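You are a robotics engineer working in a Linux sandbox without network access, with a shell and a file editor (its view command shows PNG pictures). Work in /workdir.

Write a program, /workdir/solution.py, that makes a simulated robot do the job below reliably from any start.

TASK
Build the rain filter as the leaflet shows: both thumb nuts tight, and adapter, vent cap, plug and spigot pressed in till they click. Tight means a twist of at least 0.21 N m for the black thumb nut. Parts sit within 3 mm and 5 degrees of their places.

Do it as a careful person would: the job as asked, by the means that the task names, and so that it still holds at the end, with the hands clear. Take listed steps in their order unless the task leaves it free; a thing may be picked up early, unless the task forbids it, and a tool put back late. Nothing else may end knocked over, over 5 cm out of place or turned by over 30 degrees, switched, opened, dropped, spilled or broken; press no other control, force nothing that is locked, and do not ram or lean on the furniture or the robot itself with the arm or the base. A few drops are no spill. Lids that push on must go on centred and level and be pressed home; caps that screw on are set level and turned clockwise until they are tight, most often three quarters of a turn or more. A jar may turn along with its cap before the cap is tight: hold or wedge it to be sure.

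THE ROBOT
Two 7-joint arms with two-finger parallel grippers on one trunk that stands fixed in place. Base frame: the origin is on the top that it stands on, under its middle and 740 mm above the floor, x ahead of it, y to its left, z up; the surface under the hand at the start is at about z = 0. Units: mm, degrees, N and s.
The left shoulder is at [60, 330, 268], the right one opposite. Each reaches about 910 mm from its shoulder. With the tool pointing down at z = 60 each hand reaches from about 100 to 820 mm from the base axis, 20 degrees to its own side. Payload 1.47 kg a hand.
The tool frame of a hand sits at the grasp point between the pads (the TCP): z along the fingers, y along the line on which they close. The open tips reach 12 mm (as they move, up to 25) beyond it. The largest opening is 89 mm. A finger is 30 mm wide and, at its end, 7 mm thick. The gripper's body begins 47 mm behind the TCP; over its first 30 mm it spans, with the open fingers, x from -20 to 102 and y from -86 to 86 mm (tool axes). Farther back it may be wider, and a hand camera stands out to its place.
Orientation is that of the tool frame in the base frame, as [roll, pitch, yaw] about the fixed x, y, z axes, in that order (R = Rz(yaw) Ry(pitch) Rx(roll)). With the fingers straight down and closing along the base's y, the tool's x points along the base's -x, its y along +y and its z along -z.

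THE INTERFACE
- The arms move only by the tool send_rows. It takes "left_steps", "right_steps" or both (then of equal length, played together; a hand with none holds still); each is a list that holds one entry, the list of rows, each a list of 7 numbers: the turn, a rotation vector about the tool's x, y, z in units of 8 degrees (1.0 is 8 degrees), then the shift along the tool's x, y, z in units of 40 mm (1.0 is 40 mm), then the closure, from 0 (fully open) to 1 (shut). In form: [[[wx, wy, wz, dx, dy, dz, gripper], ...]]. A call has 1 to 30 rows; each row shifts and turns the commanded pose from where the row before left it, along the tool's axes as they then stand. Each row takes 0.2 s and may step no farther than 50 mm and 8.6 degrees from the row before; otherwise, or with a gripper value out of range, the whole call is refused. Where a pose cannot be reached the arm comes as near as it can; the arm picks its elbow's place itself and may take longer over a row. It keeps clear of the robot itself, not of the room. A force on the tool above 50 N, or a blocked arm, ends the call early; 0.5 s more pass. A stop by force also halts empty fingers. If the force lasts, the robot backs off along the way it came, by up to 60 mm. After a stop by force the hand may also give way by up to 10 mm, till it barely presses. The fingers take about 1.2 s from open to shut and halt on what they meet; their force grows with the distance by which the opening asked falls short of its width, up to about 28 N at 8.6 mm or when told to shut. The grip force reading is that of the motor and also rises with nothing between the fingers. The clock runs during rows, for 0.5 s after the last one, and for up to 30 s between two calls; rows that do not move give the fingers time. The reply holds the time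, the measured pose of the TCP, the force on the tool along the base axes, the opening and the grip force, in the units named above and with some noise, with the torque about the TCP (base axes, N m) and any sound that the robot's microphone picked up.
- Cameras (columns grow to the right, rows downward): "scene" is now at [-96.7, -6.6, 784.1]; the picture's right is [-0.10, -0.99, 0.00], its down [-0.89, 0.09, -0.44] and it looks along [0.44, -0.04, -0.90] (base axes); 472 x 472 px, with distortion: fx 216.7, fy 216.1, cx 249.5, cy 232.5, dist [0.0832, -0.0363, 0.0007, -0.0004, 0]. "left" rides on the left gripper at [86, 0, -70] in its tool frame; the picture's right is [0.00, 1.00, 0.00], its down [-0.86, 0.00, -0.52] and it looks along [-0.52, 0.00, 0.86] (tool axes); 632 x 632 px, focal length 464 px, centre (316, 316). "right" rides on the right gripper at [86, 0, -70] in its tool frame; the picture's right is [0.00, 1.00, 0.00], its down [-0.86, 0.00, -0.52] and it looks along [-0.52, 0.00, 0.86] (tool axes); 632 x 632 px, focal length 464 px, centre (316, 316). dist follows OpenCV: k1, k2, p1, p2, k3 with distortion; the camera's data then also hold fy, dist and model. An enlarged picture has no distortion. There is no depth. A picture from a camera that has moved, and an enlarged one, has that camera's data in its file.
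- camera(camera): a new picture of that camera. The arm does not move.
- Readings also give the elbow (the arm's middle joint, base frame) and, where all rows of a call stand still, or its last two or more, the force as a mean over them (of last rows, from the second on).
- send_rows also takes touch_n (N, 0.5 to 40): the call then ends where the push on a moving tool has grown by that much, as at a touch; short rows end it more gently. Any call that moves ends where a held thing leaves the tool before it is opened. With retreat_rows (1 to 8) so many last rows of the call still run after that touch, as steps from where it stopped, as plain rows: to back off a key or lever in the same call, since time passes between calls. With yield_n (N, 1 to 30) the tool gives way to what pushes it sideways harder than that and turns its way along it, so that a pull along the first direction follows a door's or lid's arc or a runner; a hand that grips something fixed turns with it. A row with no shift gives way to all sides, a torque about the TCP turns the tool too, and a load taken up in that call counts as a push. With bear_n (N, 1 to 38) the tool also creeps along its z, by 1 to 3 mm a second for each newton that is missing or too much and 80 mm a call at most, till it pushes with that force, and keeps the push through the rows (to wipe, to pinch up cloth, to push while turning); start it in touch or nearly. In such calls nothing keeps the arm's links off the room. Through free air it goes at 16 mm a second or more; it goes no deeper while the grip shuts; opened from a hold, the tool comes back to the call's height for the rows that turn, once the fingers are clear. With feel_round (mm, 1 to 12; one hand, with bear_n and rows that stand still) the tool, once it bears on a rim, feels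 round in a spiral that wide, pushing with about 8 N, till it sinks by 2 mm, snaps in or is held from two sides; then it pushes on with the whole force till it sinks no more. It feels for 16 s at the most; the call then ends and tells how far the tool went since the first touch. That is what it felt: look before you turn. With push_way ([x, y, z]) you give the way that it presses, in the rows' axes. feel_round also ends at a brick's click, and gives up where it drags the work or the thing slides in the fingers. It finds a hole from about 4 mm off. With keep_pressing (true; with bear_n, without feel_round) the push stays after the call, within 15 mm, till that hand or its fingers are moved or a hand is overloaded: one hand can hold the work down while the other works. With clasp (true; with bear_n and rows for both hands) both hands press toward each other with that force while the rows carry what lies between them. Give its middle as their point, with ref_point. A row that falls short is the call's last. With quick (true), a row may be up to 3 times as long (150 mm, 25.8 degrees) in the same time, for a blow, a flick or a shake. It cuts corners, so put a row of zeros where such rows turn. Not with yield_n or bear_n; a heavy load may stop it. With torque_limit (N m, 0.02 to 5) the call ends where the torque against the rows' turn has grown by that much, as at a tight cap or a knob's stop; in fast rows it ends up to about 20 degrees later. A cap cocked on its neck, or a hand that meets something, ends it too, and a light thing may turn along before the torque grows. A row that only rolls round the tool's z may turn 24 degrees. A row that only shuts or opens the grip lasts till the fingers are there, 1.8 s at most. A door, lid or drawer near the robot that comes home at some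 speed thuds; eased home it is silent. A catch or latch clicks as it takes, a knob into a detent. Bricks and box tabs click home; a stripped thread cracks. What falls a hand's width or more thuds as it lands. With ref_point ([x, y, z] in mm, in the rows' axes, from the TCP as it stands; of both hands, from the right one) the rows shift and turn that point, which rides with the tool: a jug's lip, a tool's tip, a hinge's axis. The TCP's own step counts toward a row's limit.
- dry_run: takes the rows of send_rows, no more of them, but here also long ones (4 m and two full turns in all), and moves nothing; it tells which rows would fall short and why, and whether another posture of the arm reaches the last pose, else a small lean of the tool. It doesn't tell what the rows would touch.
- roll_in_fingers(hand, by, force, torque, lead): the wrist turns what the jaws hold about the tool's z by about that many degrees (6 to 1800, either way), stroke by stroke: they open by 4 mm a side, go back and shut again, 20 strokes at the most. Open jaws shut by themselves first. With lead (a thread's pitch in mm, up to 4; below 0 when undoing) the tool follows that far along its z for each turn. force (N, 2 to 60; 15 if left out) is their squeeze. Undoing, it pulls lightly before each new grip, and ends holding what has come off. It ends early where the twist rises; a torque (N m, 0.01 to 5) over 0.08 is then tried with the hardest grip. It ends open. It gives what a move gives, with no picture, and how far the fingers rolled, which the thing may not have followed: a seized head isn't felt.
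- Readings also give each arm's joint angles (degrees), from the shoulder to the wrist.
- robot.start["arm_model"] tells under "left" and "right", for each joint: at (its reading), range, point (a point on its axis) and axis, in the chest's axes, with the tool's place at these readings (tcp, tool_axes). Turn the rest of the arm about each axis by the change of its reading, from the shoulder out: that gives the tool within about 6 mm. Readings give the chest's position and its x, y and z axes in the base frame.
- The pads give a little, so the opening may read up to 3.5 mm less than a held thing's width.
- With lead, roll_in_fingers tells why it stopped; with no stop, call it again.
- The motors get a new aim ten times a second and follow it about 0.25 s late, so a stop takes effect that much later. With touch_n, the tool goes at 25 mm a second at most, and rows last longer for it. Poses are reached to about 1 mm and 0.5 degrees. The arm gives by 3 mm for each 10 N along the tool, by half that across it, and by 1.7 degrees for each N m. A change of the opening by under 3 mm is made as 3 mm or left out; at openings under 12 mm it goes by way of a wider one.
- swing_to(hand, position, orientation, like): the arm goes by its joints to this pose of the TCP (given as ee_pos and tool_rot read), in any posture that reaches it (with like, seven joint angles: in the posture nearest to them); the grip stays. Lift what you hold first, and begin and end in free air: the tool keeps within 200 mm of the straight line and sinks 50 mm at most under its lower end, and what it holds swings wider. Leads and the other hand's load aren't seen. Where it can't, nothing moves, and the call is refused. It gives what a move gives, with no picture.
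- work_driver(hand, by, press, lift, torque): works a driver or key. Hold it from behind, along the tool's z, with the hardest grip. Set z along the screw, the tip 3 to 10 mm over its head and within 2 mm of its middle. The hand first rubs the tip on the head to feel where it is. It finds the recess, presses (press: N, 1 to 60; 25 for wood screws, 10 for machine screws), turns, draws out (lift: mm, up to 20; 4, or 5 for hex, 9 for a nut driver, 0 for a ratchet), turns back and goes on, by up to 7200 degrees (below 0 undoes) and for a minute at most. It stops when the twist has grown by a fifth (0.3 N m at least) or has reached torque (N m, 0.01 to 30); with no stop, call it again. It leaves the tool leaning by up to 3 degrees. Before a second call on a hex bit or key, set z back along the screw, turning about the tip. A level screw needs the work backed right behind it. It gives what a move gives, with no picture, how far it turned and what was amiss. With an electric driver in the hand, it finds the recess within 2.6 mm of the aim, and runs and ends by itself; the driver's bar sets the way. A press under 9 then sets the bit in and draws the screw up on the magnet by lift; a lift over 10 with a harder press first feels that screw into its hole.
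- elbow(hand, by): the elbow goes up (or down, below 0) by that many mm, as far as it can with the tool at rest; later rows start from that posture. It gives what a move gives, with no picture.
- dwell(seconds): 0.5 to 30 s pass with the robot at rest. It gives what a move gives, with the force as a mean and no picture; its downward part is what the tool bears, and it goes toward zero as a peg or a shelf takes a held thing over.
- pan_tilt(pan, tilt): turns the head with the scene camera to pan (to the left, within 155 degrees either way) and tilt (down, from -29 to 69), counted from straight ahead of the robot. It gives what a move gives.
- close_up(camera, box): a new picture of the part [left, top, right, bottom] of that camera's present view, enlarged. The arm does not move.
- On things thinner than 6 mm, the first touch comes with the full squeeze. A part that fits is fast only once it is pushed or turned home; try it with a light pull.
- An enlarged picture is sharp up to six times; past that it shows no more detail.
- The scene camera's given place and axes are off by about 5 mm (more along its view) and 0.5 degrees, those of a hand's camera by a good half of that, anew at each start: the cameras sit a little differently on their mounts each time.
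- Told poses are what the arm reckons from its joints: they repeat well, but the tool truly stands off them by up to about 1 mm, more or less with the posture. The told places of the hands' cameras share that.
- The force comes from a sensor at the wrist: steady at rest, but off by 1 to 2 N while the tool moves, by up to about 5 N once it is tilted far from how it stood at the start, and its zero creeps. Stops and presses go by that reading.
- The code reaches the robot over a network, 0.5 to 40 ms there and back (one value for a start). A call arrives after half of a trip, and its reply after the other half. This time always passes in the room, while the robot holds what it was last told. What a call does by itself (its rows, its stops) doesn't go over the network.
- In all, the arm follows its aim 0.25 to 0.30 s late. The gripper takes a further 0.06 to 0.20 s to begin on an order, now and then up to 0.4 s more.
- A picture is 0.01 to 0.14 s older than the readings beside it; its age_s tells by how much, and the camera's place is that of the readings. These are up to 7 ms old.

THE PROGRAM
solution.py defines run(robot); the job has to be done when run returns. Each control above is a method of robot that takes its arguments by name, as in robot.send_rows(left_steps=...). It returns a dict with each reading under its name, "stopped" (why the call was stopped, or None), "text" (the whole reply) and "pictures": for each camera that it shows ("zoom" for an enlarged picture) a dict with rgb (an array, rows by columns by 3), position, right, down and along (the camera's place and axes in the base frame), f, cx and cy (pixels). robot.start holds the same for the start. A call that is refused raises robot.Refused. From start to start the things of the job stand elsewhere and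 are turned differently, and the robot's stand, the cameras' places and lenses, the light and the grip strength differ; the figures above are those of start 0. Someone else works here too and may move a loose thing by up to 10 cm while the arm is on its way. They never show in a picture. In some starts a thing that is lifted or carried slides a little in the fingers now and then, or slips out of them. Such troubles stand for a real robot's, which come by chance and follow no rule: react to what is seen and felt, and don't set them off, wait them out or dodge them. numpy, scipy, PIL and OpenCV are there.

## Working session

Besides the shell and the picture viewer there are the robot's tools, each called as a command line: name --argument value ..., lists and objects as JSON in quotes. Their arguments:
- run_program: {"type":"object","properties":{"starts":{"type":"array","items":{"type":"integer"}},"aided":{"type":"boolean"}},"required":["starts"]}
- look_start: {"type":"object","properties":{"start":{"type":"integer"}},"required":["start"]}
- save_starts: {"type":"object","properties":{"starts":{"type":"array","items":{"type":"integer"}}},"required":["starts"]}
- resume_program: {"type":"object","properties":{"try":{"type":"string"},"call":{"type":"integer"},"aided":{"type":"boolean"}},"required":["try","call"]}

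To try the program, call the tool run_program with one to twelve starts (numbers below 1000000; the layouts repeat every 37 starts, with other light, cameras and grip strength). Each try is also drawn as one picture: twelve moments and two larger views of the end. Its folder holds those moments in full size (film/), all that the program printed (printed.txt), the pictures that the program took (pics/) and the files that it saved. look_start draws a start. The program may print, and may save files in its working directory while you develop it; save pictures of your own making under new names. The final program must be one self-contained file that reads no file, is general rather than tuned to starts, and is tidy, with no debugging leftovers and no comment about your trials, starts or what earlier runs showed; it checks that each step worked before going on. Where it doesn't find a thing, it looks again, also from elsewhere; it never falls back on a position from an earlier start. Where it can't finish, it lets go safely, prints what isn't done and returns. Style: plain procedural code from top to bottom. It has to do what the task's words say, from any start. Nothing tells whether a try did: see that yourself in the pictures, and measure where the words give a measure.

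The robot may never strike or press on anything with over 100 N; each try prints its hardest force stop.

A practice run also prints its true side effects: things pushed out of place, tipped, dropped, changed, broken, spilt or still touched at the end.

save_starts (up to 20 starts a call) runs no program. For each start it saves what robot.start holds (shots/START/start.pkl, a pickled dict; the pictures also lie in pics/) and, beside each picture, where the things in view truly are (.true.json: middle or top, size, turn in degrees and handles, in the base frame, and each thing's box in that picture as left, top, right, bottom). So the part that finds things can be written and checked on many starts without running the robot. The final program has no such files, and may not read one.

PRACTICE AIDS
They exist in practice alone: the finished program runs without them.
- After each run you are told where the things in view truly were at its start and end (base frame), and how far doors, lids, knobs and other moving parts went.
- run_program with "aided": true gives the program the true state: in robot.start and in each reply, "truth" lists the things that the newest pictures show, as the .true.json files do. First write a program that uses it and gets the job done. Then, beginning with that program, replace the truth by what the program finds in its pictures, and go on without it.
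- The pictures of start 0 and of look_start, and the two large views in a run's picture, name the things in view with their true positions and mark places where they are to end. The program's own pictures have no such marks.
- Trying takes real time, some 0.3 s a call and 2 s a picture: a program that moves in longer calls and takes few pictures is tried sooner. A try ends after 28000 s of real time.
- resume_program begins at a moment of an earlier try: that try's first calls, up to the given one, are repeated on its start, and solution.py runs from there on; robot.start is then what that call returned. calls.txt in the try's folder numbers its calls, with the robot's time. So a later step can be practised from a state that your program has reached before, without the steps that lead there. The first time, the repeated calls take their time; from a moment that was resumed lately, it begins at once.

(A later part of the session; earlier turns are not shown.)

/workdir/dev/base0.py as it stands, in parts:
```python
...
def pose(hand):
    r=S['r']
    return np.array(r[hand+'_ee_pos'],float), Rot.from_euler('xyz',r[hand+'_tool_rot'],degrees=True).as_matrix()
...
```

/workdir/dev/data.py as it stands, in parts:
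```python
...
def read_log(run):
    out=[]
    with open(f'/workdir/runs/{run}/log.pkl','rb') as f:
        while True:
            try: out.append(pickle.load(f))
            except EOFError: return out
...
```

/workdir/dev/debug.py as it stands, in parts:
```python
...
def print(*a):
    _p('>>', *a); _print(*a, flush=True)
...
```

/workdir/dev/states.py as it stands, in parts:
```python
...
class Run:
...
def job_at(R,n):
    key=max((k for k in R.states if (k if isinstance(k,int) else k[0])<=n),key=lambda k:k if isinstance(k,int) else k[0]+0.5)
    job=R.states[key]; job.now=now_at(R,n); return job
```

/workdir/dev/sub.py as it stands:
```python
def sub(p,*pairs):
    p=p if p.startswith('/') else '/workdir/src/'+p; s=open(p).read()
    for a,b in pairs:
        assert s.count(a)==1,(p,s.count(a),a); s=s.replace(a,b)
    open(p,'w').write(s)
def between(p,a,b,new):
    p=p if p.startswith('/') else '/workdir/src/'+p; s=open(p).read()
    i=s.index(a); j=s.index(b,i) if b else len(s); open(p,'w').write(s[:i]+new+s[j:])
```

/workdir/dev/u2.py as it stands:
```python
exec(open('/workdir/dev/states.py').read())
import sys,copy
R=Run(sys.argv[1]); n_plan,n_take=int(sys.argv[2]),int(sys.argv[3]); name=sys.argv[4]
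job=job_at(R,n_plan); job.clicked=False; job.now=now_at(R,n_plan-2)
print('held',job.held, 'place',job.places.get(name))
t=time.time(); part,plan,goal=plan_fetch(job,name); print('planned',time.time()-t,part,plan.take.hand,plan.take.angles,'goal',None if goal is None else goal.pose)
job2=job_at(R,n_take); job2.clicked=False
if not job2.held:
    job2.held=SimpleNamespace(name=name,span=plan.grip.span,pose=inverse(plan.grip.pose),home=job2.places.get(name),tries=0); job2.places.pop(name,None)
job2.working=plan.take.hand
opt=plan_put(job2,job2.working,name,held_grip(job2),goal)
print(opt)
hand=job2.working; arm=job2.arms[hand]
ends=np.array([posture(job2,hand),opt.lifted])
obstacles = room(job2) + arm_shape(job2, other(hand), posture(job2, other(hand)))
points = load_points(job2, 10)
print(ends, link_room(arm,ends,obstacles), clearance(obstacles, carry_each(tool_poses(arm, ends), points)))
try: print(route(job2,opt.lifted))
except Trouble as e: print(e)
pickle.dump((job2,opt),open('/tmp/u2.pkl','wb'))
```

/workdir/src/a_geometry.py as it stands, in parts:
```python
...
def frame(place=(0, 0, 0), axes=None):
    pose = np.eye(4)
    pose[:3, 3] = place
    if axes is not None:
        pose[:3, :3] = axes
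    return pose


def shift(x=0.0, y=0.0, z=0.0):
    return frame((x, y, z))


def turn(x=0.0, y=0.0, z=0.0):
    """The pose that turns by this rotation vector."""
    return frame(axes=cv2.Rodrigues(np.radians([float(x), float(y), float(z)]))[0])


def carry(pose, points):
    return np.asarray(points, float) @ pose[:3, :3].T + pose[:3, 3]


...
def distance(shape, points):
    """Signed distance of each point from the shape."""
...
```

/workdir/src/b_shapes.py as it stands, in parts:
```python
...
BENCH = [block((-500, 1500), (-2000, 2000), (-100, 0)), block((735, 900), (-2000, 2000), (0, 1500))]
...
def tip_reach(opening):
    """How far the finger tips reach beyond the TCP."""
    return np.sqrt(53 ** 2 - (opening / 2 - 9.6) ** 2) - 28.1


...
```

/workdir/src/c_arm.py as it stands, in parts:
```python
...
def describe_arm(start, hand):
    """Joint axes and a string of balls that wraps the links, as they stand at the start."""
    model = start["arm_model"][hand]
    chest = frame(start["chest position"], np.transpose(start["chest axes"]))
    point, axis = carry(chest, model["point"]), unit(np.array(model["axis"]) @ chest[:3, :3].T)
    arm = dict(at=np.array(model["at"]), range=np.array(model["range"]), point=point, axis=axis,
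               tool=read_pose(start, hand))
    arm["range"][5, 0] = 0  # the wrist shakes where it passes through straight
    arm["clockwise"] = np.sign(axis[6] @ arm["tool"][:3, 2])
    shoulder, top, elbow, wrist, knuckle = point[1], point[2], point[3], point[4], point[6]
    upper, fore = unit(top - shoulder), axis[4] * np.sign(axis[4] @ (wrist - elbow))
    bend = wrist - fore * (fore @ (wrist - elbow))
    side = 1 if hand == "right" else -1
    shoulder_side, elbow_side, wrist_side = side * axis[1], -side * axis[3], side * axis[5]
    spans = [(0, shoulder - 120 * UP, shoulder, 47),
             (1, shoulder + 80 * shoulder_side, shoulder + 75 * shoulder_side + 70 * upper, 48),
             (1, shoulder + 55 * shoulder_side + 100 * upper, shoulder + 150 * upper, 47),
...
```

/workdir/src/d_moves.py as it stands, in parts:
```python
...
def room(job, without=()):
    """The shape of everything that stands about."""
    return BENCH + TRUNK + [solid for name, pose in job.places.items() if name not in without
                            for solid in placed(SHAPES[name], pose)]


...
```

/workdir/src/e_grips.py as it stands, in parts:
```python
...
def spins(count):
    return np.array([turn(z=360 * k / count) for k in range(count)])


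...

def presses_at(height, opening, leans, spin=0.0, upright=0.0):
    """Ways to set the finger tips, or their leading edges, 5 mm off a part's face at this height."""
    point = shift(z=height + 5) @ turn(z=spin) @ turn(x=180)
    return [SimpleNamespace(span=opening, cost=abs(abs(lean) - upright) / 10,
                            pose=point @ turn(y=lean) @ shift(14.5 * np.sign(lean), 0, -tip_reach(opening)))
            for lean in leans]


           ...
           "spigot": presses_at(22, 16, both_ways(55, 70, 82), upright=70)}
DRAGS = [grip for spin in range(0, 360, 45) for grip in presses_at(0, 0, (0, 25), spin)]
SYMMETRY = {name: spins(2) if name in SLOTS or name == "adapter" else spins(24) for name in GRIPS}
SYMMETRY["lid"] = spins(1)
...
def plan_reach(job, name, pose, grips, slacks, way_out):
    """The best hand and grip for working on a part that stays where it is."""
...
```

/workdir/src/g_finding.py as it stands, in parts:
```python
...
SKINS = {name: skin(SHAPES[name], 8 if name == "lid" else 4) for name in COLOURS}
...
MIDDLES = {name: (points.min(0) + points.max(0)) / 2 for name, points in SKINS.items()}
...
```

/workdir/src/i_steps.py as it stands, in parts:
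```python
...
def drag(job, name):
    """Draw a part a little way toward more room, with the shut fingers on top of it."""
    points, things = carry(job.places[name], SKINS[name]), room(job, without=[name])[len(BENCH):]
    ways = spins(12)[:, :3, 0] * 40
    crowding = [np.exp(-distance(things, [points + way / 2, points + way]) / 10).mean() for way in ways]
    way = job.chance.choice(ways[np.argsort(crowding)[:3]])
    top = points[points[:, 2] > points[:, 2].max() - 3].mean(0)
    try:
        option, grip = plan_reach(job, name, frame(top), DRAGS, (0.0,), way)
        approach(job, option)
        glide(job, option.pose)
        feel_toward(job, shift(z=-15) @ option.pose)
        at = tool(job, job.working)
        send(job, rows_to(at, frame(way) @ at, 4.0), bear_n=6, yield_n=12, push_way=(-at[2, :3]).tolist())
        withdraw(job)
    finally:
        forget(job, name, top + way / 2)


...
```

```bash
cd /workdir && cat > /tmp/e.py <<'EOF'
exec(open('/workdir/dev/sub.py').read())
sub('c_arm.py',('''    arm["range"][5, 0] = 0  # the wrist shakes where it passes through straight
''','''    arm["range"][0, 1] = 130  # farther inward, the trunk is in the way
    arm["range"][5, 0] = 0  # the wrist shakes where it passes through straight
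'''))
EOF
python3 /tmp/e.py; sed -i "s/^job=job_at(R,n_plan); job.clicked=False;/job=job_at(R,n_plan); job.clicked=False; [a['range'].__setitem__((0,1),130) for a in job.arms.values()];/; s/^job2=job_at(R,n_take); job2.clicked=False/job2=job_at(R,n_take); job2.clicked=False; job2.arms=job.arms/" dev/u2.py
(OMP_NUM_THREADS=1 python3 dev/u2.py 046_start216 254 265 'coarse screen' 2>&1 | tail -n +5; OMP_NUM_THREADS=1 python3 dev/u2.py 046_start185 265 273 'coarse screen' 2>&1 | tail -n +5) > /tmp/o1 & (OMP_NUM_THREADS=1 python3 dev/u2.py 046_start193 558 568 'fine screen' 2>&1 | tail -n +5; OMP_NUM_THREADS=1 python3 dev/u2.py 046_start214 1011 1022 'adapter' 2>&1 | tail -n +5) > /tmp/o2; wait; cat /tmp/o1 /tmp/o2 | cut -c1-250
```

```text
planned 20.921977996826172 coarse screen left [ 89.5 -23.6   2.4 165.7 -28.9  42.4 113.9] goal [[ -0.8  -0.6   0.  119.8]
 [  0.6  -0.8   0.   60. ]
 [  0.    0.    1.    0. ]
 [  0.    0.    0.    1. ]]
None
Traceback (most recent call last):
  File "/workdir/dev/u2.py", line 14, in <module>
    ends=np.array([posture(job2,hand),opt.lifted])
                                      ^^^^^^^^^^
AttributeError: 'NoneType' object has no attribute 'lifted'
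planned 24.31892991065979 coarse screen left [ 76.   48.7 -52.8  87.7  27.8  79.9 141.3] goal [[  1.    0.    0.  139.9]
 [  0.    1.    0.   99.8]
 [  0.    0.    1.   -0. ]
 [  0.    0.    0.    1. ]]
None
Traceback (most recent call last):
  File "/workdir/dev/u2.py", line 14, in <module>
    ends=np.array([posture(job2,hand),opt.lifted])
                                      ^^^^^^^^^^
AttributeError: 'NoneType' object has no attribute 'lifted'
planned 21.58698558807373 fine screen left [ 40.3  -1.6  -0.1 137.   16.6  62.7  30.6] goal [[   0.    -1.     0.3  108.1]
 [   0.     0.3    1.  -194.1]
 [  -1.     0.     0.    44. ]
 [   0.     0.     0.     1. ]]
namespace(hand='left', pose=array([[  -0.4,    0.3,   -0.9,  139.2],
       [   0.1,    1. ,    0.3, -166.3],
       [   0.9,    0. ,   -0.4,   53.8],
       [   0. ,    0. ,    0. ,    1. ]]), opening=np.float64(84.0), backed=array([  55.9,   66.5,    4.1,   52.9,   36.4,  112.7, -141.1]), angles=array([  59.2,   58.2,    3.9,   72.2,   37.5,  101.9, -145.8]), lifted=array([  58.7,   52.2,    4.2,
[[-144.6  -20.1   -4.3  110.    -1.3   89.9    1.3]
 [  58.7   52.2    4.2   73.8   38.2  105.4 -143. ]] [ 30.  -45.9] [30. 30.]
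[[-144.6  -20.1   -4.3  110.    -1.3   89.9    1.3]
 [  58.7   52.2    4.2   73.8   38.2  105.4 -143. ]]
planned 19.725833892822266 adapter right [ 56.1 -12.7   0.3 163.2  -8.4  63.4   1.2] goal [[   0.     0.     1.    98.7]
 [   0.     1.     0.  -140.8]
 [  -1.     0.     0.    40.3]
 [   0.     0.     0.     1. ]]
None
Traceback (most recent call last):
  File "/workdir/dev/u2.py", line 14, in <module>
    ends=np.array([posture(job2,hand),opt.lifted])
                                      ^^^^^^^^^^
AttributeError: 'NoneType' object has no attribute 'lifted'
```

```bash
cd /workdir && for r in 185 188 190 193 196 199 201 205 210 214 216 220; do echo == $r; grep -B3 "!! plan_reach: no hand\|!! drag" runs/046_start$r/debug.txt | grep "find\|!! drag\|drag" | cut -c1-170 | head -8; done; sed -n 50,90p dev/debug.py | cut -c1-260
```

```text
== 185
[641 1088s]   find second nut n=4 0.47 7.0s at [ 193.4 -168.5    7.4]
[641 1088s]   drag second nut
[641 1088s]   !! drag: no hand reaches it
[654 1122s]   find second nut n=4 0.54 8.7s at [ 193.1 -168.4    8. ]
[654 1122s]   drag second nut
[654 1122s]   !! drag: no hand reaches it
[667 1161s]   find second nut n=4 0.53 9.2s at [ 193.5 -168.3    8. ]
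[667 1161s]   drag second nut
== 188
== 190
== 193
[316 530s]   find weir plate n=4 0.49 10.1s at [258.3  26.2  23.2] err [0.3 0.2 0.2] tilt 90/90
[316 530s]   drag weir plate
[316 530s]   !! drag: no hand reaches it
[328 559s]   find weir plate n=4 0.52 14.6s at [256.9  25.5  23. ] err [-1.1 -0.5 -0. ] tilt 90/90
[328 559s]   drag weir plate
[328 559s]   !! drag: no hand reaches it
[341 598s]   find weir plate n=4 0.52 14.2s at [257.8  26.   22.9] err [-0.2  0.  -0.1] tilt 90/90
[341 598s]   drag weir plate
== 196
[810 1442s]   find vent cap n=9 0.69 7.3s at [  68.6 -253.1   11.8] err [-0.4  0.9 -0.2] tilt 90/90
[810 1442s]   drag vent cap
[810 1442s]   !! drag: no hand reaches it
[840 1522s]   find vent cap n=4 0.64 18.0s at [  67.9 -252.5   11.8] err [-1.1  1.5 -0.2] tilt 90/90
[840 1522s]   drag vent cap
[840 1522s]   !! drag: no hand reaches it
[894 1651s]   find vent cap n=9 0.70 5.9s at [  69.2 -253.1   11.8] err [ 0.2  0.9 -0.2] tilt 90/90
[894 1651s]   drag vent cap
== 199
== 201
[288 513s]   drag weir plate
[294 527s]   !! drag: the hand was stopped: stopped in row 2 (left hand): the force on the tool passed its limit at 62 N (the readings are from after the stop); the comma
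== 205
[597 915s]   find vent cap n=9 0.59 58.2s at [ 129.  -278.3   11.8] err [ 1.  -0.3 -0.2] tilt 90/90
[597 915s]   drag vent cap
[597 915s]   !! drag: no hand reaches it
[647 1030s]   find vent cap n=9 0.59 60.3s at [ 126.9 -277.8   11.9] err [-1.1  0.2 -0.1] tilt 90/90
[647 1030s]   drag vent cap
[647 1030s]   !! drag: no hand reaches it
[668 1089s]   find vent cap n=4 0.63 12.9s at [ 128.5 -278.8   11.9] err [ 0.5 -0.8 -0.1] tilt 90/90
[668 1089s]   drag vent cap
== 210
== 214
== 216
== 220
_wrap('look', None, lambda job: _dump(job, 'look'))
_wrap('plan_fetch', lambda r, t, job, name: _p(f'  plan {r[0]} {r[1].take.hand} lean {lean_of(r[1].grip)} span {r[1].grip.span} open {r[1].take.opening:.0f} cost {r[1].cost:.1f} staged {r[2] is not None} {t:.1f}s') if r else _p(f'  no plan {t:.1f}s'))
_wrap('take', lambda r, t, job, name, plan: _p(f'  took w={width(job, job.working)}', _err(job, name, tool(job, job.working) @ job.held.pose)))
_wrap('check_hold', lambda r, t, job, pic: _p(f'  hold {_S.match[1]:.2f}/{max(_S.match):.2f}', _err(job, job.held.name, tool(job, job.working) @ job.held.pose)), _fresh)
_wrap('check_housing', lambda r, t, job, pic: _p(f'  housing {_S.fit:.2f}', job.places['housing'][:3, 3], f"{heading(job.places['housing'][:3, 0]):.2f}"))
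_wrap('feel_toward', lambda r, t, job, *a, **k: _p(f'  feel short {r:.1f} F', force(job, job.working), job.now.get('heard') or ''))
_wrap('check_seat', lambda r, t, job, name, *a: _p('  seat', np.round(_S.match[1:], 2).tolist(), _err(job, name, job.places[name])), _fresh)
_wrap('push_home', lambda r, t, job, way, unl, far: _p(f'  PUSH clicked {job.clicked} F', force(job, job.working) - unl, job.now['stopped'] or ''))
_wrap('drag', None, lambda job, name: _p('  drag', name)); _wrap('put'); _wrap('press'); _wrap('screw'); _wrap('search', None, lambda job, name: _p('  search', name))
_run = run
def run(robot):
    try: _run(Logged(robot))
    except Exception: print(_tb.format_exc()); raise
    _p('END')
```

```bash
cd /workdir && grep -n "!! drag" runs/046_start193/debug.txt | tail -8; grep -n "find plug\|find first nut\|find second nut" runs/046_start193/debug.txt | cut -c1-150 | tail -12; cat > dev/u5.py <<'EOF'
exec(open('/workdir/dev/states.py').read())
cases=[('046_start185',641,'second nut',(193.4,-168.5,7.4),0),('046_start196',810,'vent cap',(68.6,-253.1,11.8),90),('046_start205',597,'vent cap',(129,-278.3,11.8),90)]
for run,n,name,c,tilt in cases:
    R=Run(run); job=job_at(R,n); job.clicked=False; job.failures=[]
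    job.places[name]=frame(c)@turn(x=tilt)@frame(-MIDDLES[name])
    print(run,name,job.places['housing'][:3,3],{k:np.round(v[:3,3]).tolist() for k,v in job.places.items() if k not in job.seated and np.linalg.norm(v[:3,3]-c)<200})
    points, things = carry(job.places[name], SKINS[name]), room(job, without=[name])[len(BENCH):]
    ways = spins(12)[:, :3, 0] * 40
    crowding = [np.exp(-distance(things, [points + way / 2, points + way]) / 10).mean() for way in ways]
    top = points[points[:, 2] > points[:, 2].max() - 3].mean(0)
    for k in np.argsort(crowding)[:4]:
        out=[]
        for lean in (0,25,45,60,75):
            t=time.time()
            try:
                o,g=plan_reach(job,name,frame(top),[grip for spin in range(0, 360, 45) for grip in presses_at(0, 0, (lean,), spin)],(0.,),ways[k]); out.append(f'{lean}:{o.hand[0]}{o.cost:.0f}')
            except Trouble: out.append(f'{lean}:-')
        print(ways[k],round(crowding[k],3),out,round(time.time()-t,1))
EOF
OMP_NUM_THREADS=1 python3 dev/u5.py
```

```text
433:[1258 2549s]   !! drag: no hand reaches it
439:[1272 2581s]   !! drag: no hand reaches it
445:[1286 2613s]   !! drag: no hand reaches it
451:[1301 2649s]   !! drag: no hand reaches it
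457:[1315 2678s]   !! drag: no hand reaches it
463:[1329 2710s]   !! drag: no hand reaches it
469:[1343 2741s]   !! drag: no hand reaches it
475:[1357 2771s]   !! drag: no hand reaches it
406:[1198 2412s]   find plug n=4 0.45 7.4s at [ 136.7 -333.    12.9] err [ 0.7 -0.  -0.1] tilt 90/90
412:[1216 2455s]   find plug n=4 0.72 7.3s at [ 136.2 -333.8   12.8] err [ 0.2 -0.8 -0.2] tilt 90/90
418:[1230 2486s]   find plug n=4 0.75 7.8s at [ 136.4 -333.7   12.8] err [ 0.4 -0.7 -0.2] tilt 90/90
424:[1244 2518s]   find plug n=4 0.74 7.3s at [ 136.5 -334.    12.8] err [ 0.5 -1.  -0.2] tilt 90/90
430:[1258 2549s]   find plug n=4 0.63 7.6s at [ 136.4 -334.1   12.8] err [ 0.4 -1.1 -0.2] tilt 90/90
436:[1272 2581s]   find plug n=4 0.75 7.2s at [ 136.2 -334.    12.8] err [ 0.2 -1.  -0.2] tilt 90/90
442:[1286 2613s]   find plug n=4 0.65 8.3s at [ 136.4 -334.1   12.8] err [ 0.4 -1.1 -0.2] tilt 90/90
448:[1301 2649s]   find plug n=4 0.77 7.2s at [ 136.2 -332.2   12.9] err [ 0.2  0.8 -0.1] tilt 90/90
454:[1315 2678s]   find plug n=4 0.76 7.3s at [ 136.3 -333.8   12.8] err [ 0.3 -0.8 -0.2] tilt 90/90
460:[1329 2710s]   find plug n=4 0.64 7.6s at [ 136.2 -333.9   12.9] err [ 0.2 -0.9 -0.1] tilt 90/90
466:[1343 2741s]   find plug n=4 0.74 6.6s at [ 136.5 -333.9   12.8] err [ 0.5 -0.9 -0.2] tilt 90/90
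472:[1357 2771s]   find plug n=4 0.77 6.4s at [ 136.6 -333.6   12.8] err [ 0.6 -0.6 -0.2] tilt 90/90
046_start185 second nut [259.8 -61.4  -0. ] {'housing': [260.0, -61.0, -0.0], 'board': [303.0, -327.0, 0.0], 'neighbours': [259.0, -62.0, -0.0], 'verge': [259.0, -62.0, -0.0], 'plug': [246.0, -292.0, 24.0], 'spigot': [319.0, -312.0, 21.0], 'vent cap': [44.0, -172.0, 0.0], 'second nut': [193.0, -168.0, -1.0]}
[-40.   0.   0.] 0.019 ['0:-', '25:-', '45:-', '60:l8', '75:r13'] 0.6
[-34.6 -20.    0. ] 0.023 ['0:-', '25:-', '45:-', '60:l9', '75:-'] 0.5
[-34.6  20.    0. ] 0.026 ['0:-', '25:-', '45:-', '60:l8', '75:r14'] 0.6
[-20.  -34.6   0. ] 0.04 ['0:-', '25:-', '45:-', '60:-', '75:-'] 0.1
046_start196 vent cap [259.1 140.5   0. ] {'spigot': [246.0, -164.0, 24.0], 'vent cap': [69.0, -244.0, 12.0]}
[ 0. 40.  0.] 0.023 ['0:-', '25:-', '45:-', '60:-', '75:-'] 0.6
[20.  34.6  0. ] 0.027 ['0:-', '25:-', '45:-', '60:-', '75:-'] 0.6
[-20.   34.6   0. ] 0.032 ['0:-', '25:-', '45:-', '60:-', '75:-'] 0.6
[34.6 20.   0. ] 0.048 ['0:-', '25:-', '45:-', '60:-', '75:-'] 0.6
046_start205 vent cap [ 260.3 -160.6    0. ] {'housing': [260.0, -161.0, 0.0], 'neighbours': [261.0, -158.0, 0.0], 'verge': [261.0, -158.0, 0.0], 'plug': [247.0, -394.0, 21.0], 'vent cap': [129.0, -269.0, 12.0]}
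[20.  34.6  0. ] 0.012 ['0:-', '25:-', '45:-', '60:-', '75:-'] 0.6
[34.6 20.   0. ] 0.015 ['0:-', '25:-', '45:-', '60:-', '75:-'] 0.6
[ 0. 40.  0.] 0.021 ['0:-', '25:-', '45:-', '60:-', '75:-'] 0.6
[40.  0.  0.] 0.022 ['0:-', '25:-', '45:-', '60:-', '75:-'] 0.6
```

```bash
cd /workdir && cat > dev/u5.py <<'EOF'
exec(open('/workdir/dev/states.py').read())
cases=[('046_start185',641,'second nut',(193.4,-168.5,7.4),0),('046_start196',810,'vent cap',(68.6,-253.1,11.8),90),('046_start205',597,'vent cap',(129,-278.3,11.8),90),('046_start193',1216,'plug',(136.3,-333.8,12.8),90)]
for run,n,name,c,tilt in cases:
    R=Run(run); job=job_at(R,n); job.clicked=False; job.failures=[]
    job.places[name]=frame(c)@turn(z=np.degrees(np.arctan2(c[1]+330,c[0]-60)))@turn(x=tilt)@frame(-MIDDLES[name])
    print(run,name,job.places['housing'][:3,3],{k:np.round(v[:3,3]).tolist() for k,v in job.places.items() if k not in job.seated and np.linalg.norm(v[:3,3]-c)<200})
    points, things = carry(job.places[name], SKINS[name]), room(job, without=[name])[len(BENCH):]
    ways = spins(12)[:, :3, 0] * 40
    crowding = [np.exp(-distance(things, [points + way / 2, points + way]) / 10).mean() for way in ways]
    top = points[points[:, 2] > points[:, 2].max() - 3].mean(0)
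    for k in np.argsort(crowding)[:3]:
        out=[]
        for op in (40,60,80):
          for lean in (0,25,50):
            t=time.time()
            G=[SimpleNamespace(span=op,cost=0,pose=grip.pose@shift(y=s*(op/2+3.5))) for spin in range(0, 360, 45) for grip in presses_at(0, op, (lean,), spin) for s in (-1,1)]
            try:
                o,g=plan_reach(job,name,frame(top),G,(0.,),ways[k]); out.append(f'{op}/{lean}:{o.hand[0]}{o.cost:.0f}')
            except Trouble: out.append(f'{op}/{lean}:-')
        print(ways[k],round(crowding[k],3),out,round(time.time()-t,1))
EOF
OMP_NUM_THREADS=1 python3 dev/u5.py
```

```text
046_start185 second nut [259.8 -61.4  -0. ] {'housing': [260.0, -61.0, -0.0], 'board': [303.0, -327.0, 0.0], 'neighbours': [259.0, -62.0, -0.0], 'verge': [259.0, -62.0, -0.0], 'plug': [246.0, -292.0, 24.0], 'spigot': [319.0, -312.0, 21.0], 'vent cap': [44.0, -172.0, 0.0], 'second nut': [193.0, -168.0, -1.0]}
[-40.   0.   0.] 0.019 ['40/0:-', '40/25:-', '40/50:-', '60/0:-', '60/25:-', '60/50:-', '80/0:-', '80/25:-', '80/50:-'] 0.9
[-34.6 -20.    0. ] 0.023 ['40/0:-', '40/25:-', '40/50:-', '60/0:-', '60/25:-', '60/50:l12', '80/0:-', '80/25:-', '80/50:-'] 0.9
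[-34.6  20.    0. ] 0.026 ['40/0:-', '40/25:-', '40/50:-', '60/0:-', '60/25:-', '60/50:-', '80/0:-', '80/25:-', '80/50:-'] 1.2
046_start196 vent cap [259.1 140.5   0. ] {'spigot': [246.0, -164.0, 24.0], 'vent cap': [59.0, -252.0, 12.0]}
[ 0. 40.  0.] 0.026 ['40/0:-', '40/25:-', '40/50:-', '60/0:-', '60/25:-', '60/50:l6', '80/0:-', '80/25:-', '80/50:l5'] 1.7
[20.  34.6  0. ] 0.03 ['40/0:-', '40/25:-', '40/50:-', '60/0:-', '60/25:-', '60/50:l6', '80/0:-', '80/25:-', '80/50:l5'] 1.6
[-20.   34.6   0. ] 0.036 ['40/0:-', '40/25:-', '40/50:-', '60/0:-', '60/25:-', '60/50:l6', '80/0:-', '80/25:-', '80/50:l5'] 1.7
046_start205 vent cap [ 260.3 -160.6    0. ] {'housing': [260.0, -161.0, 0.0], 'neighbours': [261.0, -158.0, 0.0], 'verge': [261.0, -158.0, 0.0], 'plug': [247.0, -394.0, 21.0], 'vent cap': [123.0, -271.0, 12.0]}
[20.  34.6  0. ] 0.013 ['40/0:-', '40/25:-', '40/50:-', '60/0:-', '60/25:-', '60/50:-', '80/0:-', '80/25:-', '80/50:-'] 0.7
[34.6 20.   0. ] 0.015 ['40/0:-', '40/25:-', '40/50:-', '60/0:-', '60/25:-', '60/50:-', '80/0:-', '80/25:-', '80/50:-'] 0.3
[ 0. 40.  0.] 0.022 ['40/0:-', '40/25:-', '40/50:l7', '60/0:-', '60/25:-', '60/50:-', '80/0:-', '80/25:l5', '80/50:-'] 1.0
046_start193 plug [259.4  40.2   0. ] {'board': [305.0, -229.0, 0.0], 'plug': [137.0, -329.0, 13.0]}
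[ 34.6 -20.    0. ] 0.035 ['40/0:-', '40/25:-', '40/50:-', '60/0:-', '60/25:-', '60/50:-', '80/0:-', '80/25:-', '80/50:r10'] 1.2
[40.  0.  0.] 0.036 ['40/0:-', '40/25:-', '40/50:-', '60/0:-', '60/25:-', '60/50:l7', '80/0:-', '80/25:-', '80/50:l7'] 1.2
[34.6 20.   0. ] 0.053 ['40/0:-', '40/25:-', '40/50:-', '60/0:-', '60/25:-', '60/50:l7', '80/0:-', '80/25:-', '80/50:l7'] 1.2
```

```bash
cd /workdir && cat dev/mkresume.py dev/only.py; cat dev/dbg.sh; sed -n '/MOUNT vent cap/,+25p' runs/046_start205/debug.txt | cut -c1-160; sed -n '/MOUNT plug/,+25p' runs/046_start193/debug.txt | cut -c1-160
```

```text
# mkresume.py RUN PART [extra.py]: build a solution.py that goes on from the mount of PART (or from call N) in RUN
exec(open('/workdir/dev/states.py').read())
import base64, subprocess, zlib
run,part=sys.argv[1:3]; R=Run(run)
if part.isdigit(): n=int(part); job=job_at(R,n); part=[p for p in SEATS if p not in job.seated][0] if len(sys.argv)<5 else sys.argv[4]
else: n=[k[0] for k in R.states if not isinstance(k,int) and k[1]==part][0]; job=R.states[(n,part)]
blob=base64.b64encode(zlib.compress(pickle.dumps(vars(job)))).decode()
open('/workdir/dev/_resume.py','w').write(f'''
import base64 as _b64, zlib as _zlib
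def _go(job):
    try:
        for name in list(SEATS)[list(SEATS).index({part!r}):]: mount(job, name)
    except Trouble as t: print('giving up', t)
    let_go(job)
def _run(robot):
    job = new_job_like(robot, _pickle.loads(_zlib.decompress(_b64.b64decode({blob!r}))))
    _J[0] = job; robot.n = {n}
    _go(job)
def new_job_like(robot, d):
    job = SimpleNamespace(**d); job.robot = robot; job.chance = np.random.default_rng(0)
    if 'left_ee_pos' in robot.start: job.now = robot.start
    return job
''')
subprocess.run(['/workdir/dev/dbg.sh','dev/_resume.py']+[a for a in sys.argv[3:4] if a!='-'])
print('resume',run,'at call',n)

_mount0, _call0, _n0 = mount, call, []
class _Spent(Exception): pass
def call(job, control, **a):
    _n0.append(1)
    if len(_n0) > 300: raise _Spent()
    return _call0(job, control, **a)
def mount(job, name):
    _mount0(job, name); _p('RESULT ok', len(_n0)); raise Trouble('stop here')
#!/bin/bash
cd /workdir; dev/build.sh dev/logger.py dev/truth.py dev/debug.py "$@"
[536 812s] == MOUNT vent cap
[536 812s]   plan vent cap right lean 12 span 24 open 31 cost 5.6 staged False 1.5s
[541 818s]   find vent cap n=1 0.92 0.2s at [ 295.5 -386.5   17.5] err [-0.5 -0.5 -0.5] tilt 0/0
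[543 819s]   find vent cap n=2 0.88 0.4s at [ 295.4 -386.6   17.5] err [-0.6 -0.6 -0.5] tilt 0/0
[547 825s]   feel short -0.7 F [-0.2  0.2  0.1] 
[550 828s]   took w=23.9 at [ 295.  -386.6   87.6] err [-0.  -0.6 -0.4] tilt 0/0
[551 829s] DROP vent cap from [ 296.4 -384.4   81.2]
[554 833s]   !! put: forced drop
[554 833s] >> vent cap: forced drop
[555 834s]   search vent cap
[567 851s]   find vent cap n=4 0.47 27.4s NONE
[597 915s]   find vent cap n=9 0.59 58.2s at [ 129.  -278.3   11.8] err [ 1.  -0.3 -0.2] tilt 90/90
[597 915s]   no plan 10.6s
[597 915s]   drag vent cap
[597 915s]   !! drag: no hand reaches it
[597 915s] >> vent cap: no hand reaches it
[597 915s]   search vent cap
[617 976s]   find vent cap n=4 0.43 20.0s NONE
[647 1030s]   find vent cap n=9 0.59 60.3s at [ 126.9 -277.8   11.9] err [-1.1  0.2 -0.1] tilt 90/90
[647 1030s]   no plan 13.2s
[647 1030s]   drag vent cap
[647 1030s]   !! drag: no hand reaches it
[647 1030s] >> vent cap: no hand reaches it
[647 1030s]   search vent cap
[668 1089s]   find vent cap n=4 0.63 12.9s at [ 128.5 -278.8   11.9] err [ 0.5 -0.8 -0.1] tilt 90/90
[668 1089s]   no plan 10.3s
[1142 2337s] == MOUNT plug
[1142 2337s]   plan plug left lean 80 span 26 open 48 cost 5.7 staged False 1.3s
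[1146 2342s]   find plug n=1 0.73 0.1s at [ 329.8 -209.2   19.3] err [ 0.8  0.8 -1.7] tilt 90/90
[1148 2344s]   find plug n=2 0.71 0.2s at [ 328.8 -209.9   20.8] err [-0.2  0.1 -0.2] tilt 90/90
[1150 2347s]   feel short -0.1 F [ 0.3 -0.9 -1. ] 
[1153 2350s]   !! take: the hand was stopped: stopped in row 5 (left hand): the held thing left the tool; the commanded pose is now the measured one
[1153 2350s] >> plug: the hand was stopped: stopped in row 5 (left hand): the held thing left the tool; the commanded pose is now the measured one
[1154 2352s]   search plug
[1166 2365s]   find plug n=4 0.65 7.6s at [ 321.8 -204.6   20.8] err [-0.2  0.4 -0.2] tilt 90/90
[1166 2365s]   plan plug left lean 70 span 26 open 48 cost 6.1 staged False 2.2s
[1170 2380s]   find plug n=1 0.75 0.1s at [ 322.1 -204.3   19.8] err [ 0.1  0.7 -1.2] tilt 90/90
[1172 2381s]   find plug n=2 0.79 0.2s at [ 321.  -204.6   20.8] err [-1.   0.4 -0.2] tilt 90/90
[1177 2387s]   feel short 0.1 F [ 0.2 -1.  -1.2] 
[1180 2391s]   took w=25.7 at [ 321.7 -205.7   90.9] err [-0.3  0.3 -0.1] tilt 90/90
[1181 2392s] DROP plug from [ 249.  -180.8  195.6]
[1184 2396s]   !! put: forced drop
[1184 2396s] >> plug: forced drop
[1185 2397s]   search plug
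[1198 2412s]   find plug n=4 0.45 7.4s at [ 136.7 -333.    12.9] err [ 0.7 -0.  -0.1] tilt 90/90
[1198 2412s]   no plan 4.2s
[1198 2412s]   drag plug
[1198 2412s]   !! drag: no hand reaches it
[1198 2412s] >> plug: no hand reaches it
[1198 2412s]   search plug
[1216 2455s]   find plug n=4 0.72 7.3s at [ 136.2 -333.8   12.8] err [ 0.2 -0.8 -0.2] tilt 90/90
[1216 2455s]   no plan 3.6s
```

```bash
cd /workdir && cat > /tmp/e.py <<'EOF'
exec(open('/workdir/dev/sub.py').read())
sub('e_grips.py',('''def presses_at(height, opening, leans, spin=0.0, upright=0.0):
    """Ways to set the finger tips, or their leading edges, 5 mm off a part's face at this height."""
    point = shift(z=height + 5) @ turn(z=spin) @ turn(x=180)
    return [SimpleNamespace(span=opening, cost=abs(abs(lean) - upright) / 10,
                            pose=point @ turn(y=lean) @ shift(14.5 * np.sign(lean), 0, -tip_reach(opening)))
            for lean in leans]
''','''def presses_at(height, opening, leans, spin=0.0, upright=0.0, aside=0.0):
    """Ways to set the finger tips, or their leading edges, 5 mm off a part's face at this height. With the hand
    aside, only one finger meets it."""
    point = shift(z=height + 5) @ turn(z=spin) @ turn(x=180)
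    return [SimpleNamespace(span=opening, cost=(abs(abs(lean) - upright) + abs(aside)) / 10,
                            pose=point @ turn(y=lean) @ shift(14.5 * np.sign(lean), aside, -tip_reach(opening)))
            for lean in leans]
'''),('''DRAGS = [grip for spin in range(0, 360, 45) for grip in presses_at(0, 0, (0, 25), spin)]
''','''DRAGS = [grip for spin in range(0, 360, 45) for opening, aside in ((0, 0), (80, -43.5), (80, 43.5))
         for grip in presses_at(0, opening, (0, 25, 45, 60), spin, aside=aside)]
'''))
sub('i_steps.py',('''    """Draw a part a little way toward more room, with the shut fingers on top of it."""''','''    """Draw a part a little way toward more room, with the finger tips on top of it."""'''),
('ways[np.argsort(crowding)[:3]]','ways[np.argsort(crowding)[:5]]'))
EOF
python3 /tmp/e.py; cat >> dev/_rng.py <<'EOF'

_njl = new_job_like
def new_job_like(robot, d):
    job = _njl(robot, d)
    for a in job.arms.values(): a['range'][0, 1] = 130
    return job
EOF
cat dev/only.py dev/_rng.py > dev/only2.py; OMP_NUM_THREADS=1 python3 dev/mkresume.py 046_start205 555 dev/only2.py 'vent cap'; python3 - <<'EOF'
exec(open('/workdir/dev/states.py').read())
R=Run('046_start205'); j=job_at(R,555); print(j.held, j.last_seen.get('vent cap'), 'vent cap' in j.places, j.seated)
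j=job_at(R,559); print(j.held, j.last_seen.get('vent cap'), 'vent cap' in j.places)
print([k for k in R.states if isinstance(k,int) and 545<k<600])
EOF
```

```text
2116 solution.py
resume 046_start205 at call 555
None None True ['basket', 'ball', 'weir plate', 'coarse screen', 'fine screen', 'lid', 'first nut', 'second nut', 'adapter']
None [ 301.2 -384.2  112. ] False
[549, 558, 561, 564, 567, 570, 573, 576, 580, 584, 587, 590, 593, 597]
```

```bash
cd /workdir && OMP_NUM_THREADS=1 python3 dev/mkresume.py 046_start205 558 dev/only2.py 'vent cap'
```

```text
2116 solution.py
resume 046_start205 at call 558
```

resume_program --try "046_start205" --call 558 --aided true

```text
start 205: the program crashed; ended at 1565 s after 300 calls; force stops 1, the hardest at 61 N; side effects: none; picture: runs/047_start205/film.png
truly, at the start (base frame, mm): weir plate middle [365.0, 100.0, 44.0], turned -90.0 degrees; coarse screen middle [365.0, 58.0, 44.0], turned -90.0 degrees; fine screen middle [365.0, 142.0, 44.0], turned -90.0 degrees; leaf basket middle [137.0, -177.0, 36.0], turned -37.0 degrees; float ball middle [384.0, -547.0, 18.0], turned 76.0 degrees; filter lid middle [390.0, -160.0, 64.0], turned -90.0 degrees; black thumb nut middle [432.0, -351.0, 8.0], turned 103.0 degrees; black thumb nut middle [336.0, -454.0, 16.0], turned -107.0 degrees; downspout adapter middle [165.0, 103.0, 22.0], turned 82.0 degrees; vent cap middle [296.0, -386.0, 18.0], turned -178.0 degrees; drain plug middle [243.0, -392.0, 25.0], turned -90.0 degrees; hose spigot middle [268.0, -421.0, 21.0], turned 74.0 degrees; brass thumb nut middle [250.0, -785.0, 113.0], turned -90.0 degrees; steel roller middle [250.0, -785.0, 78.0], turned 90.0 degrees; tie bar middle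 [250.0, -870.0, 99.0], turned -90.0 degrees; steel roller middle [250.0, -870.0, 78.0], turned 90.0 degrees
truly, at the end (base frame, mm): leaf basket middle [260.0, -87.0, 56.0], turned -24.0 degrees; filter lid middle [259.0, -160.0, 109.0], turned -90.0 degrees; black thumb nut middle [260.0, -298.0, 115.0], turned -98.0 degrees; black thumb nut middle [260.0, -22.0, 115.0], turned -32.0 degrees; downspout adapter middle [259.0, -88.0, 124.0], turned 90.0 degrees; vent cap middle [128.0, -278.0, 12.0], turned -15.0 degrees; drain plug middle [243.0, -392.0, 25.0], turned -90.0 degrees; hose spigot middle [268.0, -421.0, 21.0], turned 74.0 degrees
py", line 634, in travel
    swing(job, angles)
    ~~~~~^^^^^^^^^^^^^
  File "solution.py", line 617, in swing
    reply = call(job, "swing_to", hand=hand, position=pose[:3, 3].tolist(), like=angles.tolist(),
                 orientation=Rotation.from_matrix(pose[:3, :3]).as_euler("xyz", degrees=True).tolist())
  File "solution.py", line 2107, in call
    if len(_n0) > 300: raise _Spent()
                       ^^^^^^^^^^^^^^
<run_path>._Spent

Traceback (most recent call last):
  File "solution.py", line 2084, in run
    try: _run(Logged(robot))
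         ~~~~^^^^^^^^^^^^^^^
  File "solution.py", line 2097, in _run
    _go(job)
    ~~~^^^^^
  File "solution.py", line 2091, in _go
    for name in list(SEATS)[list(SEATS).index('vent cap'):]: mount(job, name)
                                                             ~~~~~^^^^^^^^^^^
  File "solution.py", line 2110, in mount
    _mount0(job, name); _p('RESULT ok', len(_n0)); raise Trouble('stop here')
    ~~~~~~~^^^^^^^^^^^
  File "solution.py", line 2053, in g
    try: r = f(*a, **k)
             ~^^^^^^^^^
  File "solution.py", line 1912, in mount
    fetch(job, name)
    ~~~~~^^^^^^^^^^^
  File "solution.py", line 1747, in fetch
    search(job, name)
    ~~~~~~^^^^^^^^^^^
  File "solution.py", line 2053, in g
    try: r = f(*a, **k)
             ~^^^^^^^^^
  File "solution.py", line 1450, in search
    if name in job.last_seen and found_round(job.last_seen[name], 0.38):
                                 ~~~~~~~~~~~^^^^^^^^^^^^^^^^^^^^^^^^^^^
  File "solution.py", line 1447, in found_round
    for picture in view(job, spot * (1, 1, 0), 330, tilt=tilt, bearing=bearing)]
                   ~~~~^^^^^^^^^^^^^^^^^^^^^^^^^^^^^^^^^^^^^^^^^^^^^^^^^^^^^^^^
  File "solution.py", line 1402, in view
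    travel(job, angles)
    ~~~~~~^^^^^^^^^^^^^
  File "solution.py", line 634, in travel
    swing(job, angles)
    ~~~~~^^^^^^^^^^^^^
  File "solution.py", line 617, in swing
    reply = call(job, "swing_to", hand=hand, position=pose[:3, 3].tolist(), like=angles.tolist(),
  File "solution.py", line 2107, in call
    if len(_n0) > 300: raise _Spent()
                       ^^^^^^^^^^^^^^
<run_path>._Spent
```

```bash
cd /workdir; cut -c1-260 runs/047_start205/debug.txt | head -60; cat src/h_looking.py
```

```text
[558 840s] == MOUNT vent cap
[558 840s]   search vent cap
[569 852s]   find vent cap n=4 0.51 28.6s NONE
[599 914s]   find vent cap n=9 0.64 17.6s at [ 127.  -277.6   11.9] err [-1.   0.4 -0.1] tilt 90/90
[599 914s]   no plan 10.2s
[599 914s]   drag vent cap
[599 914s]   !! drag: no hand reaches it
[599 914s] >> vent cap: no hand reaches it
[599 914s]   search vent cap
[619 972s]   find vent cap n=4 0.63 14.2s at [ 128.6 -278.6   11.8] err [ 0.6 -0.6 -0.2] tilt 90/90
[619 972s]   no plan 10.0s
[619 972s]   drag vent cap
[619 972s]   !! drag: no hand reaches it
[619 972s] >> vent cap: no hand reaches it
[619 972s]   search vent cap
[637 1025s]   find vent cap n=4 0.36 16.7s NONE
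[667 1078s]   find vent cap n=9 0.60 54.8s at [ 126.7 -277.8   11.9] err [-1.3  0.2 -0.1] tilt 90/90
[667 1078s]   no plan 10.1s
[667 1078s]   drag vent cap
[680 1128s]   !! drag: the hand fell short
[680 1128s] >> vent cap: the hand fell short
[681 1129s]   search vent cap
[699 1159s]   find vent cap n=4 0.55 28.0s at [ 127.5 -277.9   11.9] err [-0.5  0.1 -0.1] tilt 90/90
[699 1159s]   no plan 10.7s
[699 1159s]   drag vent cap
[699 1159s]   !! drag: no hand reaches it
[699 1159s] >> vent cap: no hand reaches it
[699 1159s]   search vent cap
[719 1218s]   find vent cap n=4 0.38 19.2s NONE
[749 1274s]   find vent cap n=9 0.59 53.8s at [ 126.8 -277.8   11.9] err [-1.2  0.2 -0.1] tilt 90/90
[749 1274s]   no plan 10.8s
[749 1274s]   drag vent cap
[749 1274s]   !! drag: no hand reaches it
[749 1274s] >> vent cap: no hand reaches it
[749 1274s]   search vent cap
[769 1332s]   find vent cap n=4 0.41 16.4s NONE
[799 1382s]   find vent cap n=9 0.58 61.5s at [ 126.8 -277.5   11.9] err [-1.2  0.5 -0.1] tilt 90/90
[799 1382s]   no plan 12.1s
[799 1382s]   drag vent cap
[812 1434s]   !! drag: the hand fell short
[812 1434s] >> vent cap: the hand fell short
[813 1434s]   search vent cap
[831 1462s]   find vent cap n=4 0.55 28.6s at [ 127.6 -278.3   11.8] err [-0.4 -0.3 -0.2] tilt 90/90
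[831 1462s]   no plan 9.9s
[831 1462s]   drag vent cap
[831 1462s]   !! drag: no hand reaches it
[831 1462s] >> vent cap: no hand reaches it
[831 1462s]   search vent cap
[851 1522s]   find vent cap n=4 0.51 25.2s at [ 128.  -277.2   11.9] err [ 0.   0.8 -0.1] tilt 90/90
[851 1522s]   no plan 9.9s
[851 1522s]   drag vent cap
[851 1522s]   !! drag: no hand reaches it
[851 1522s] >> vent cap: no hand reaches it
[851 1522s]   search vent cap
[858 1565s] >> Traceback (most recent call last):
  File "solution.py", line 2084, in run
    try: _run(Logged(robot))
         ~~~~^^^^^^^^^^^^^^^
  File "solution.py", line 2097, in _run
    _go(job)


# ---------------------------------------------------------------- looking about

def camera_pose(shot):
    return frame(shot["position"], np.transpose([shot["right"], shot["down"], shot["along"]]))


def snap(job):
    return call(job, "camera", camera=job.working)["pictures"][job.working]


def look(job):
    """A picture by the working hand's camera."""
    hand = job.working
    robot = placed(finger_shape(width(job, hand)), tool(job, hand))
    for side, arm in job.arms.items():
        balls = zip(arm["ball_link"], arm["ball_radius"], link_balls(arm, posture(job, side))[0])
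        robot += [ball(radius, frame(place)) for link, radius, place in balls if link < 4]
    return picture_from(snap(job), tool(job, hand) @ job.mounts[hand], robot)


def calibrate(job):
    """Correct the working camera's place on its hand by where the finger tips show at three openings."""
    hand, sights = job.working, []
    for opening in (15, 50, OPEN):
        set_grip(job, opening)
        ribs = finger_shape(width(job, hand))[1::4]
        sights.append((picture_from(snap(job), job.mounts[hand], []), pad_shape(width(job, hand)), ribs))
    rough = fit(sights, frame(), (3, 3, 4, 0.3, 0.3, 0.3), 36)[0]
    fits = [fit(sights, shift(*rough[:2, 3], along), (2, 2, 2, 0.3, 0.3, 0.3), 16) for along in range(-15, 16, 3)]
    pose, share = max(fits, key=lambda found: found[1])
    if share > 0.42:
        job.mounts[hand] = inverse(pose) @ job.mounts[hand]
        job.calibrated.add(hand)


def view(job, target, far, hands=HANDS, tilt=0.0, bearing=0.0):
    """Bring a camera to look at a point, from above or tilted toward a bearing; give its picture, if any, in a list."""
    wanted = (turn(z=bearing) @ turn(y=tilt))[:3, 2]
    ways = [turn()] + [spin @ turn(y=lean) for lean in (15, 30, 45) for spin in spins(8)]
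    aims = np.array([frame(target) @ way @ spin @ turn(x=180) @ shift(z=-far) for way in ways for spin in spins(8)])
    options = []
    for hand in hands:
        poses = aims @ inverse(job.mounts[hand] @ turn(x=10))
        obstacles = room(job) + arm_shape(job, other(hand), PARKED)
        angles, costs = reach(job, hand, poses, obstacles)
        costs += (np.degrees(np.arccos(np.clip(-aims[:, :3, 2] @ wanted, -1, 1))) / 12) ** 2 + (hand != job.working) * 2
        costs += np.abs((angles - posture(job, hand)) * JOINT_WEIGHT).max(1) / 40
        costs[clearance(obstacles, carry_each(poses, hand_points(OPEN, 10))) < 20] = np.inf
        options += [(costs[k], hand, angles[k]) for k in np.argsort(costs)[:3] if np.isfinite(costs[k])]
    for cost, hand, angles in sorted(options, key=lambda option: option[0]):
        try:
            work_with(job, hand)
            travel(job, angles)
        except Trouble as trouble:
            print("trying another view:", trouble)
            continue
        if hand not in job.calibrated:
            calibrate(job)
        set_grip(job, OPEN)
        return [look(job)]
    return []


def view_bench(job, tilt=0.0, bearing=0.0):
    """Pictures of the bench all round the housing."""
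    spots = [(x * way, y, 0) for y, way in ((210, 1), (-50, -1), (-320, 1)) for x in (195, 0, -195)]
    return [picture for spot in spots
            for picture in view(job, carry(job.places["housing"] @ shift(35), spot), 400, tilt=tilt, bearing=bearing)]


def survey(job):
    """Find the housing, what stands round it and the parts."""
    job.places["anything"], pictures = frame(), []
    for ahead in (330, 430, 230):
        for hand, side in (("right", -1), ("left", 1)):
            for y in (450, 150):
                pictures += view(job, (ahead, side * y, 0), 560, [hand])
        if "housing" in job.places or find_fixture(job, "housing", pictures, shift(290), (120, 600)):
            if all(name in job.places or find_fixture(job, name, pictures, job.places["housing"] @ middle, reach)
                   for name, (middle, reach) in SURROUNDINGS.items()):
                break
    else:
        raise Trouble("the housing and the things round it were not found")
    del job.places["anything"]
    job.places["stand"] = shift(z=-STAND_TOP) @ job.places["lid"]
    job.places["neighbours"] = job.places["verge"] = job.places["housing"]
    pictures = view_bench(job)
    for name in COLOURS:
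        if name != "lid":
            find_part(job, name, pictures)


def search(job, name):
    """Look for a part from all sides of where it was last, then all over the bench and round the likeliest spots.
    At first only a good match counts."""
    def found_round(spot, least):
        pictures = [picture for tilt, bearing in ((0, 0), (33, 180), (33, 60), (33, -60))
                    for picture in view(job, spot * (1, 1, 0), 330, tilt=tilt, bearing=bearing)]
        return pictures and find_part(job, name, pictures, least)

    if name in job.last_seen and found_round(job.last_seen[name], 0.38):
        return
    for tilt, bearing, least in ((0, 0, 0.33), (30, 90, LIKELY), (30, -90, LIKELY)):
        if pictures := view_bench(job, tilt, bearing):
            spots = likely_spots(job, name, pictures)[:2]
            if find_part(job, name, pictures, least + 0.05) or any(found_round(spot, least) for spot in spots):
                return
    raise Missing("it is nowhere to be seen")
```

```bash
cd /workdir && python3 - <<'EOF'
exec(open('/workdir/dev/states.py').read())
log=read_log('047_start205')
for n,name,a,r in log:
    if r.get('stopped') or 'refused' in r or 668<=n<=681: 
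        h='left' if (a.get('hand')=='left' or 'left_steps' in a) else 'right'
        print(n,name,h,r.get(h+'_ee_pos'),r.get(h+'_tool_rot'),r.get(h+'_grip_width'),str(r.get('stopped') or r.get('refused') or '')[:200], [l for l in r.get('text','').split('\n') if 'short' in l or 'clear' in l or 'near' in l][:2])
EOF
grep -n "force" runs/047_start205/calls.txt | head
```

```text
668 swing_to right [7.1, -592.1, 358.0] [172.4, -3.6, -162.2] 88.8  []
669 swing_to right [-258.0, -513.4, 392.0] [179.9, -0.1, -150.0] 88.8  []
670 send_rows left [-258.8, 513.4, 391.4] [180.0, 0.1, 149.9] 80.4  []
671 swing_to left [47.1, 756.4, 355.4] [174.3, 0.1, 65.8] 80.8  []
672 swing_to left [459.1, 603.4, 308.0] [169.8, -5.8, -17.0] 80.8  []
673 swing_to left [555.1, 134.8, 249.9] [171.0, -16.0, -97.8] 80.8  []
674 swing_to left [183.5, -231.0, 183.2] [-180.0, -25.0, -179.9] 80.4  []
675 swing_to left [145.5, -231.9, 101.6] [179.9, -25.0, -179.9] 80.4  []
676 send_rows left [145.6, -231.9, 101.7] [179.9, -24.9, -179.9] 80.4  []
677 send_rows left [142.2, -232.0, 94.9] [-180.0, -25.0, -180.0] 80.8  ["left hand out of reach, approached as far as the arm can: row 1 (row 1: the arm would meet the robot's body; short by 11.0 mm and 0.0 degrees)"]
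678 send_rows left [142.4, -231.8, 94.7] [179.9, -25.0, -179.9] 80.8  ["left hand out of reach, approached as far as the arm can: row 1 (row 1: the arm would meet the robot's body; short by 17.0 mm and 0.0 degrees)"]
679 send_rows left [142.4, -231.8, 94.7] [179.9, -24.9, -179.9] 80.8  ["left hand out of reach, approached as far as the arm can: row 1 (row 1: the arm would meet the robot's body; short by 17.0 mm and 0.0 degrees)"]
680 send_rows left [142.4, -231.8, 94.7] [179.9, -25.0, -179.9] 80.8  ["left hand out of reach, approached as far as the arm can: row 1 (row 1: the arm would meet the robot's body; short by 17.0 mm and 0.0 degrees)"]
681 send_rows left [146.1, -232.2, 101.7] [-180.0, -24.9, 180.0] 80.8  []
```

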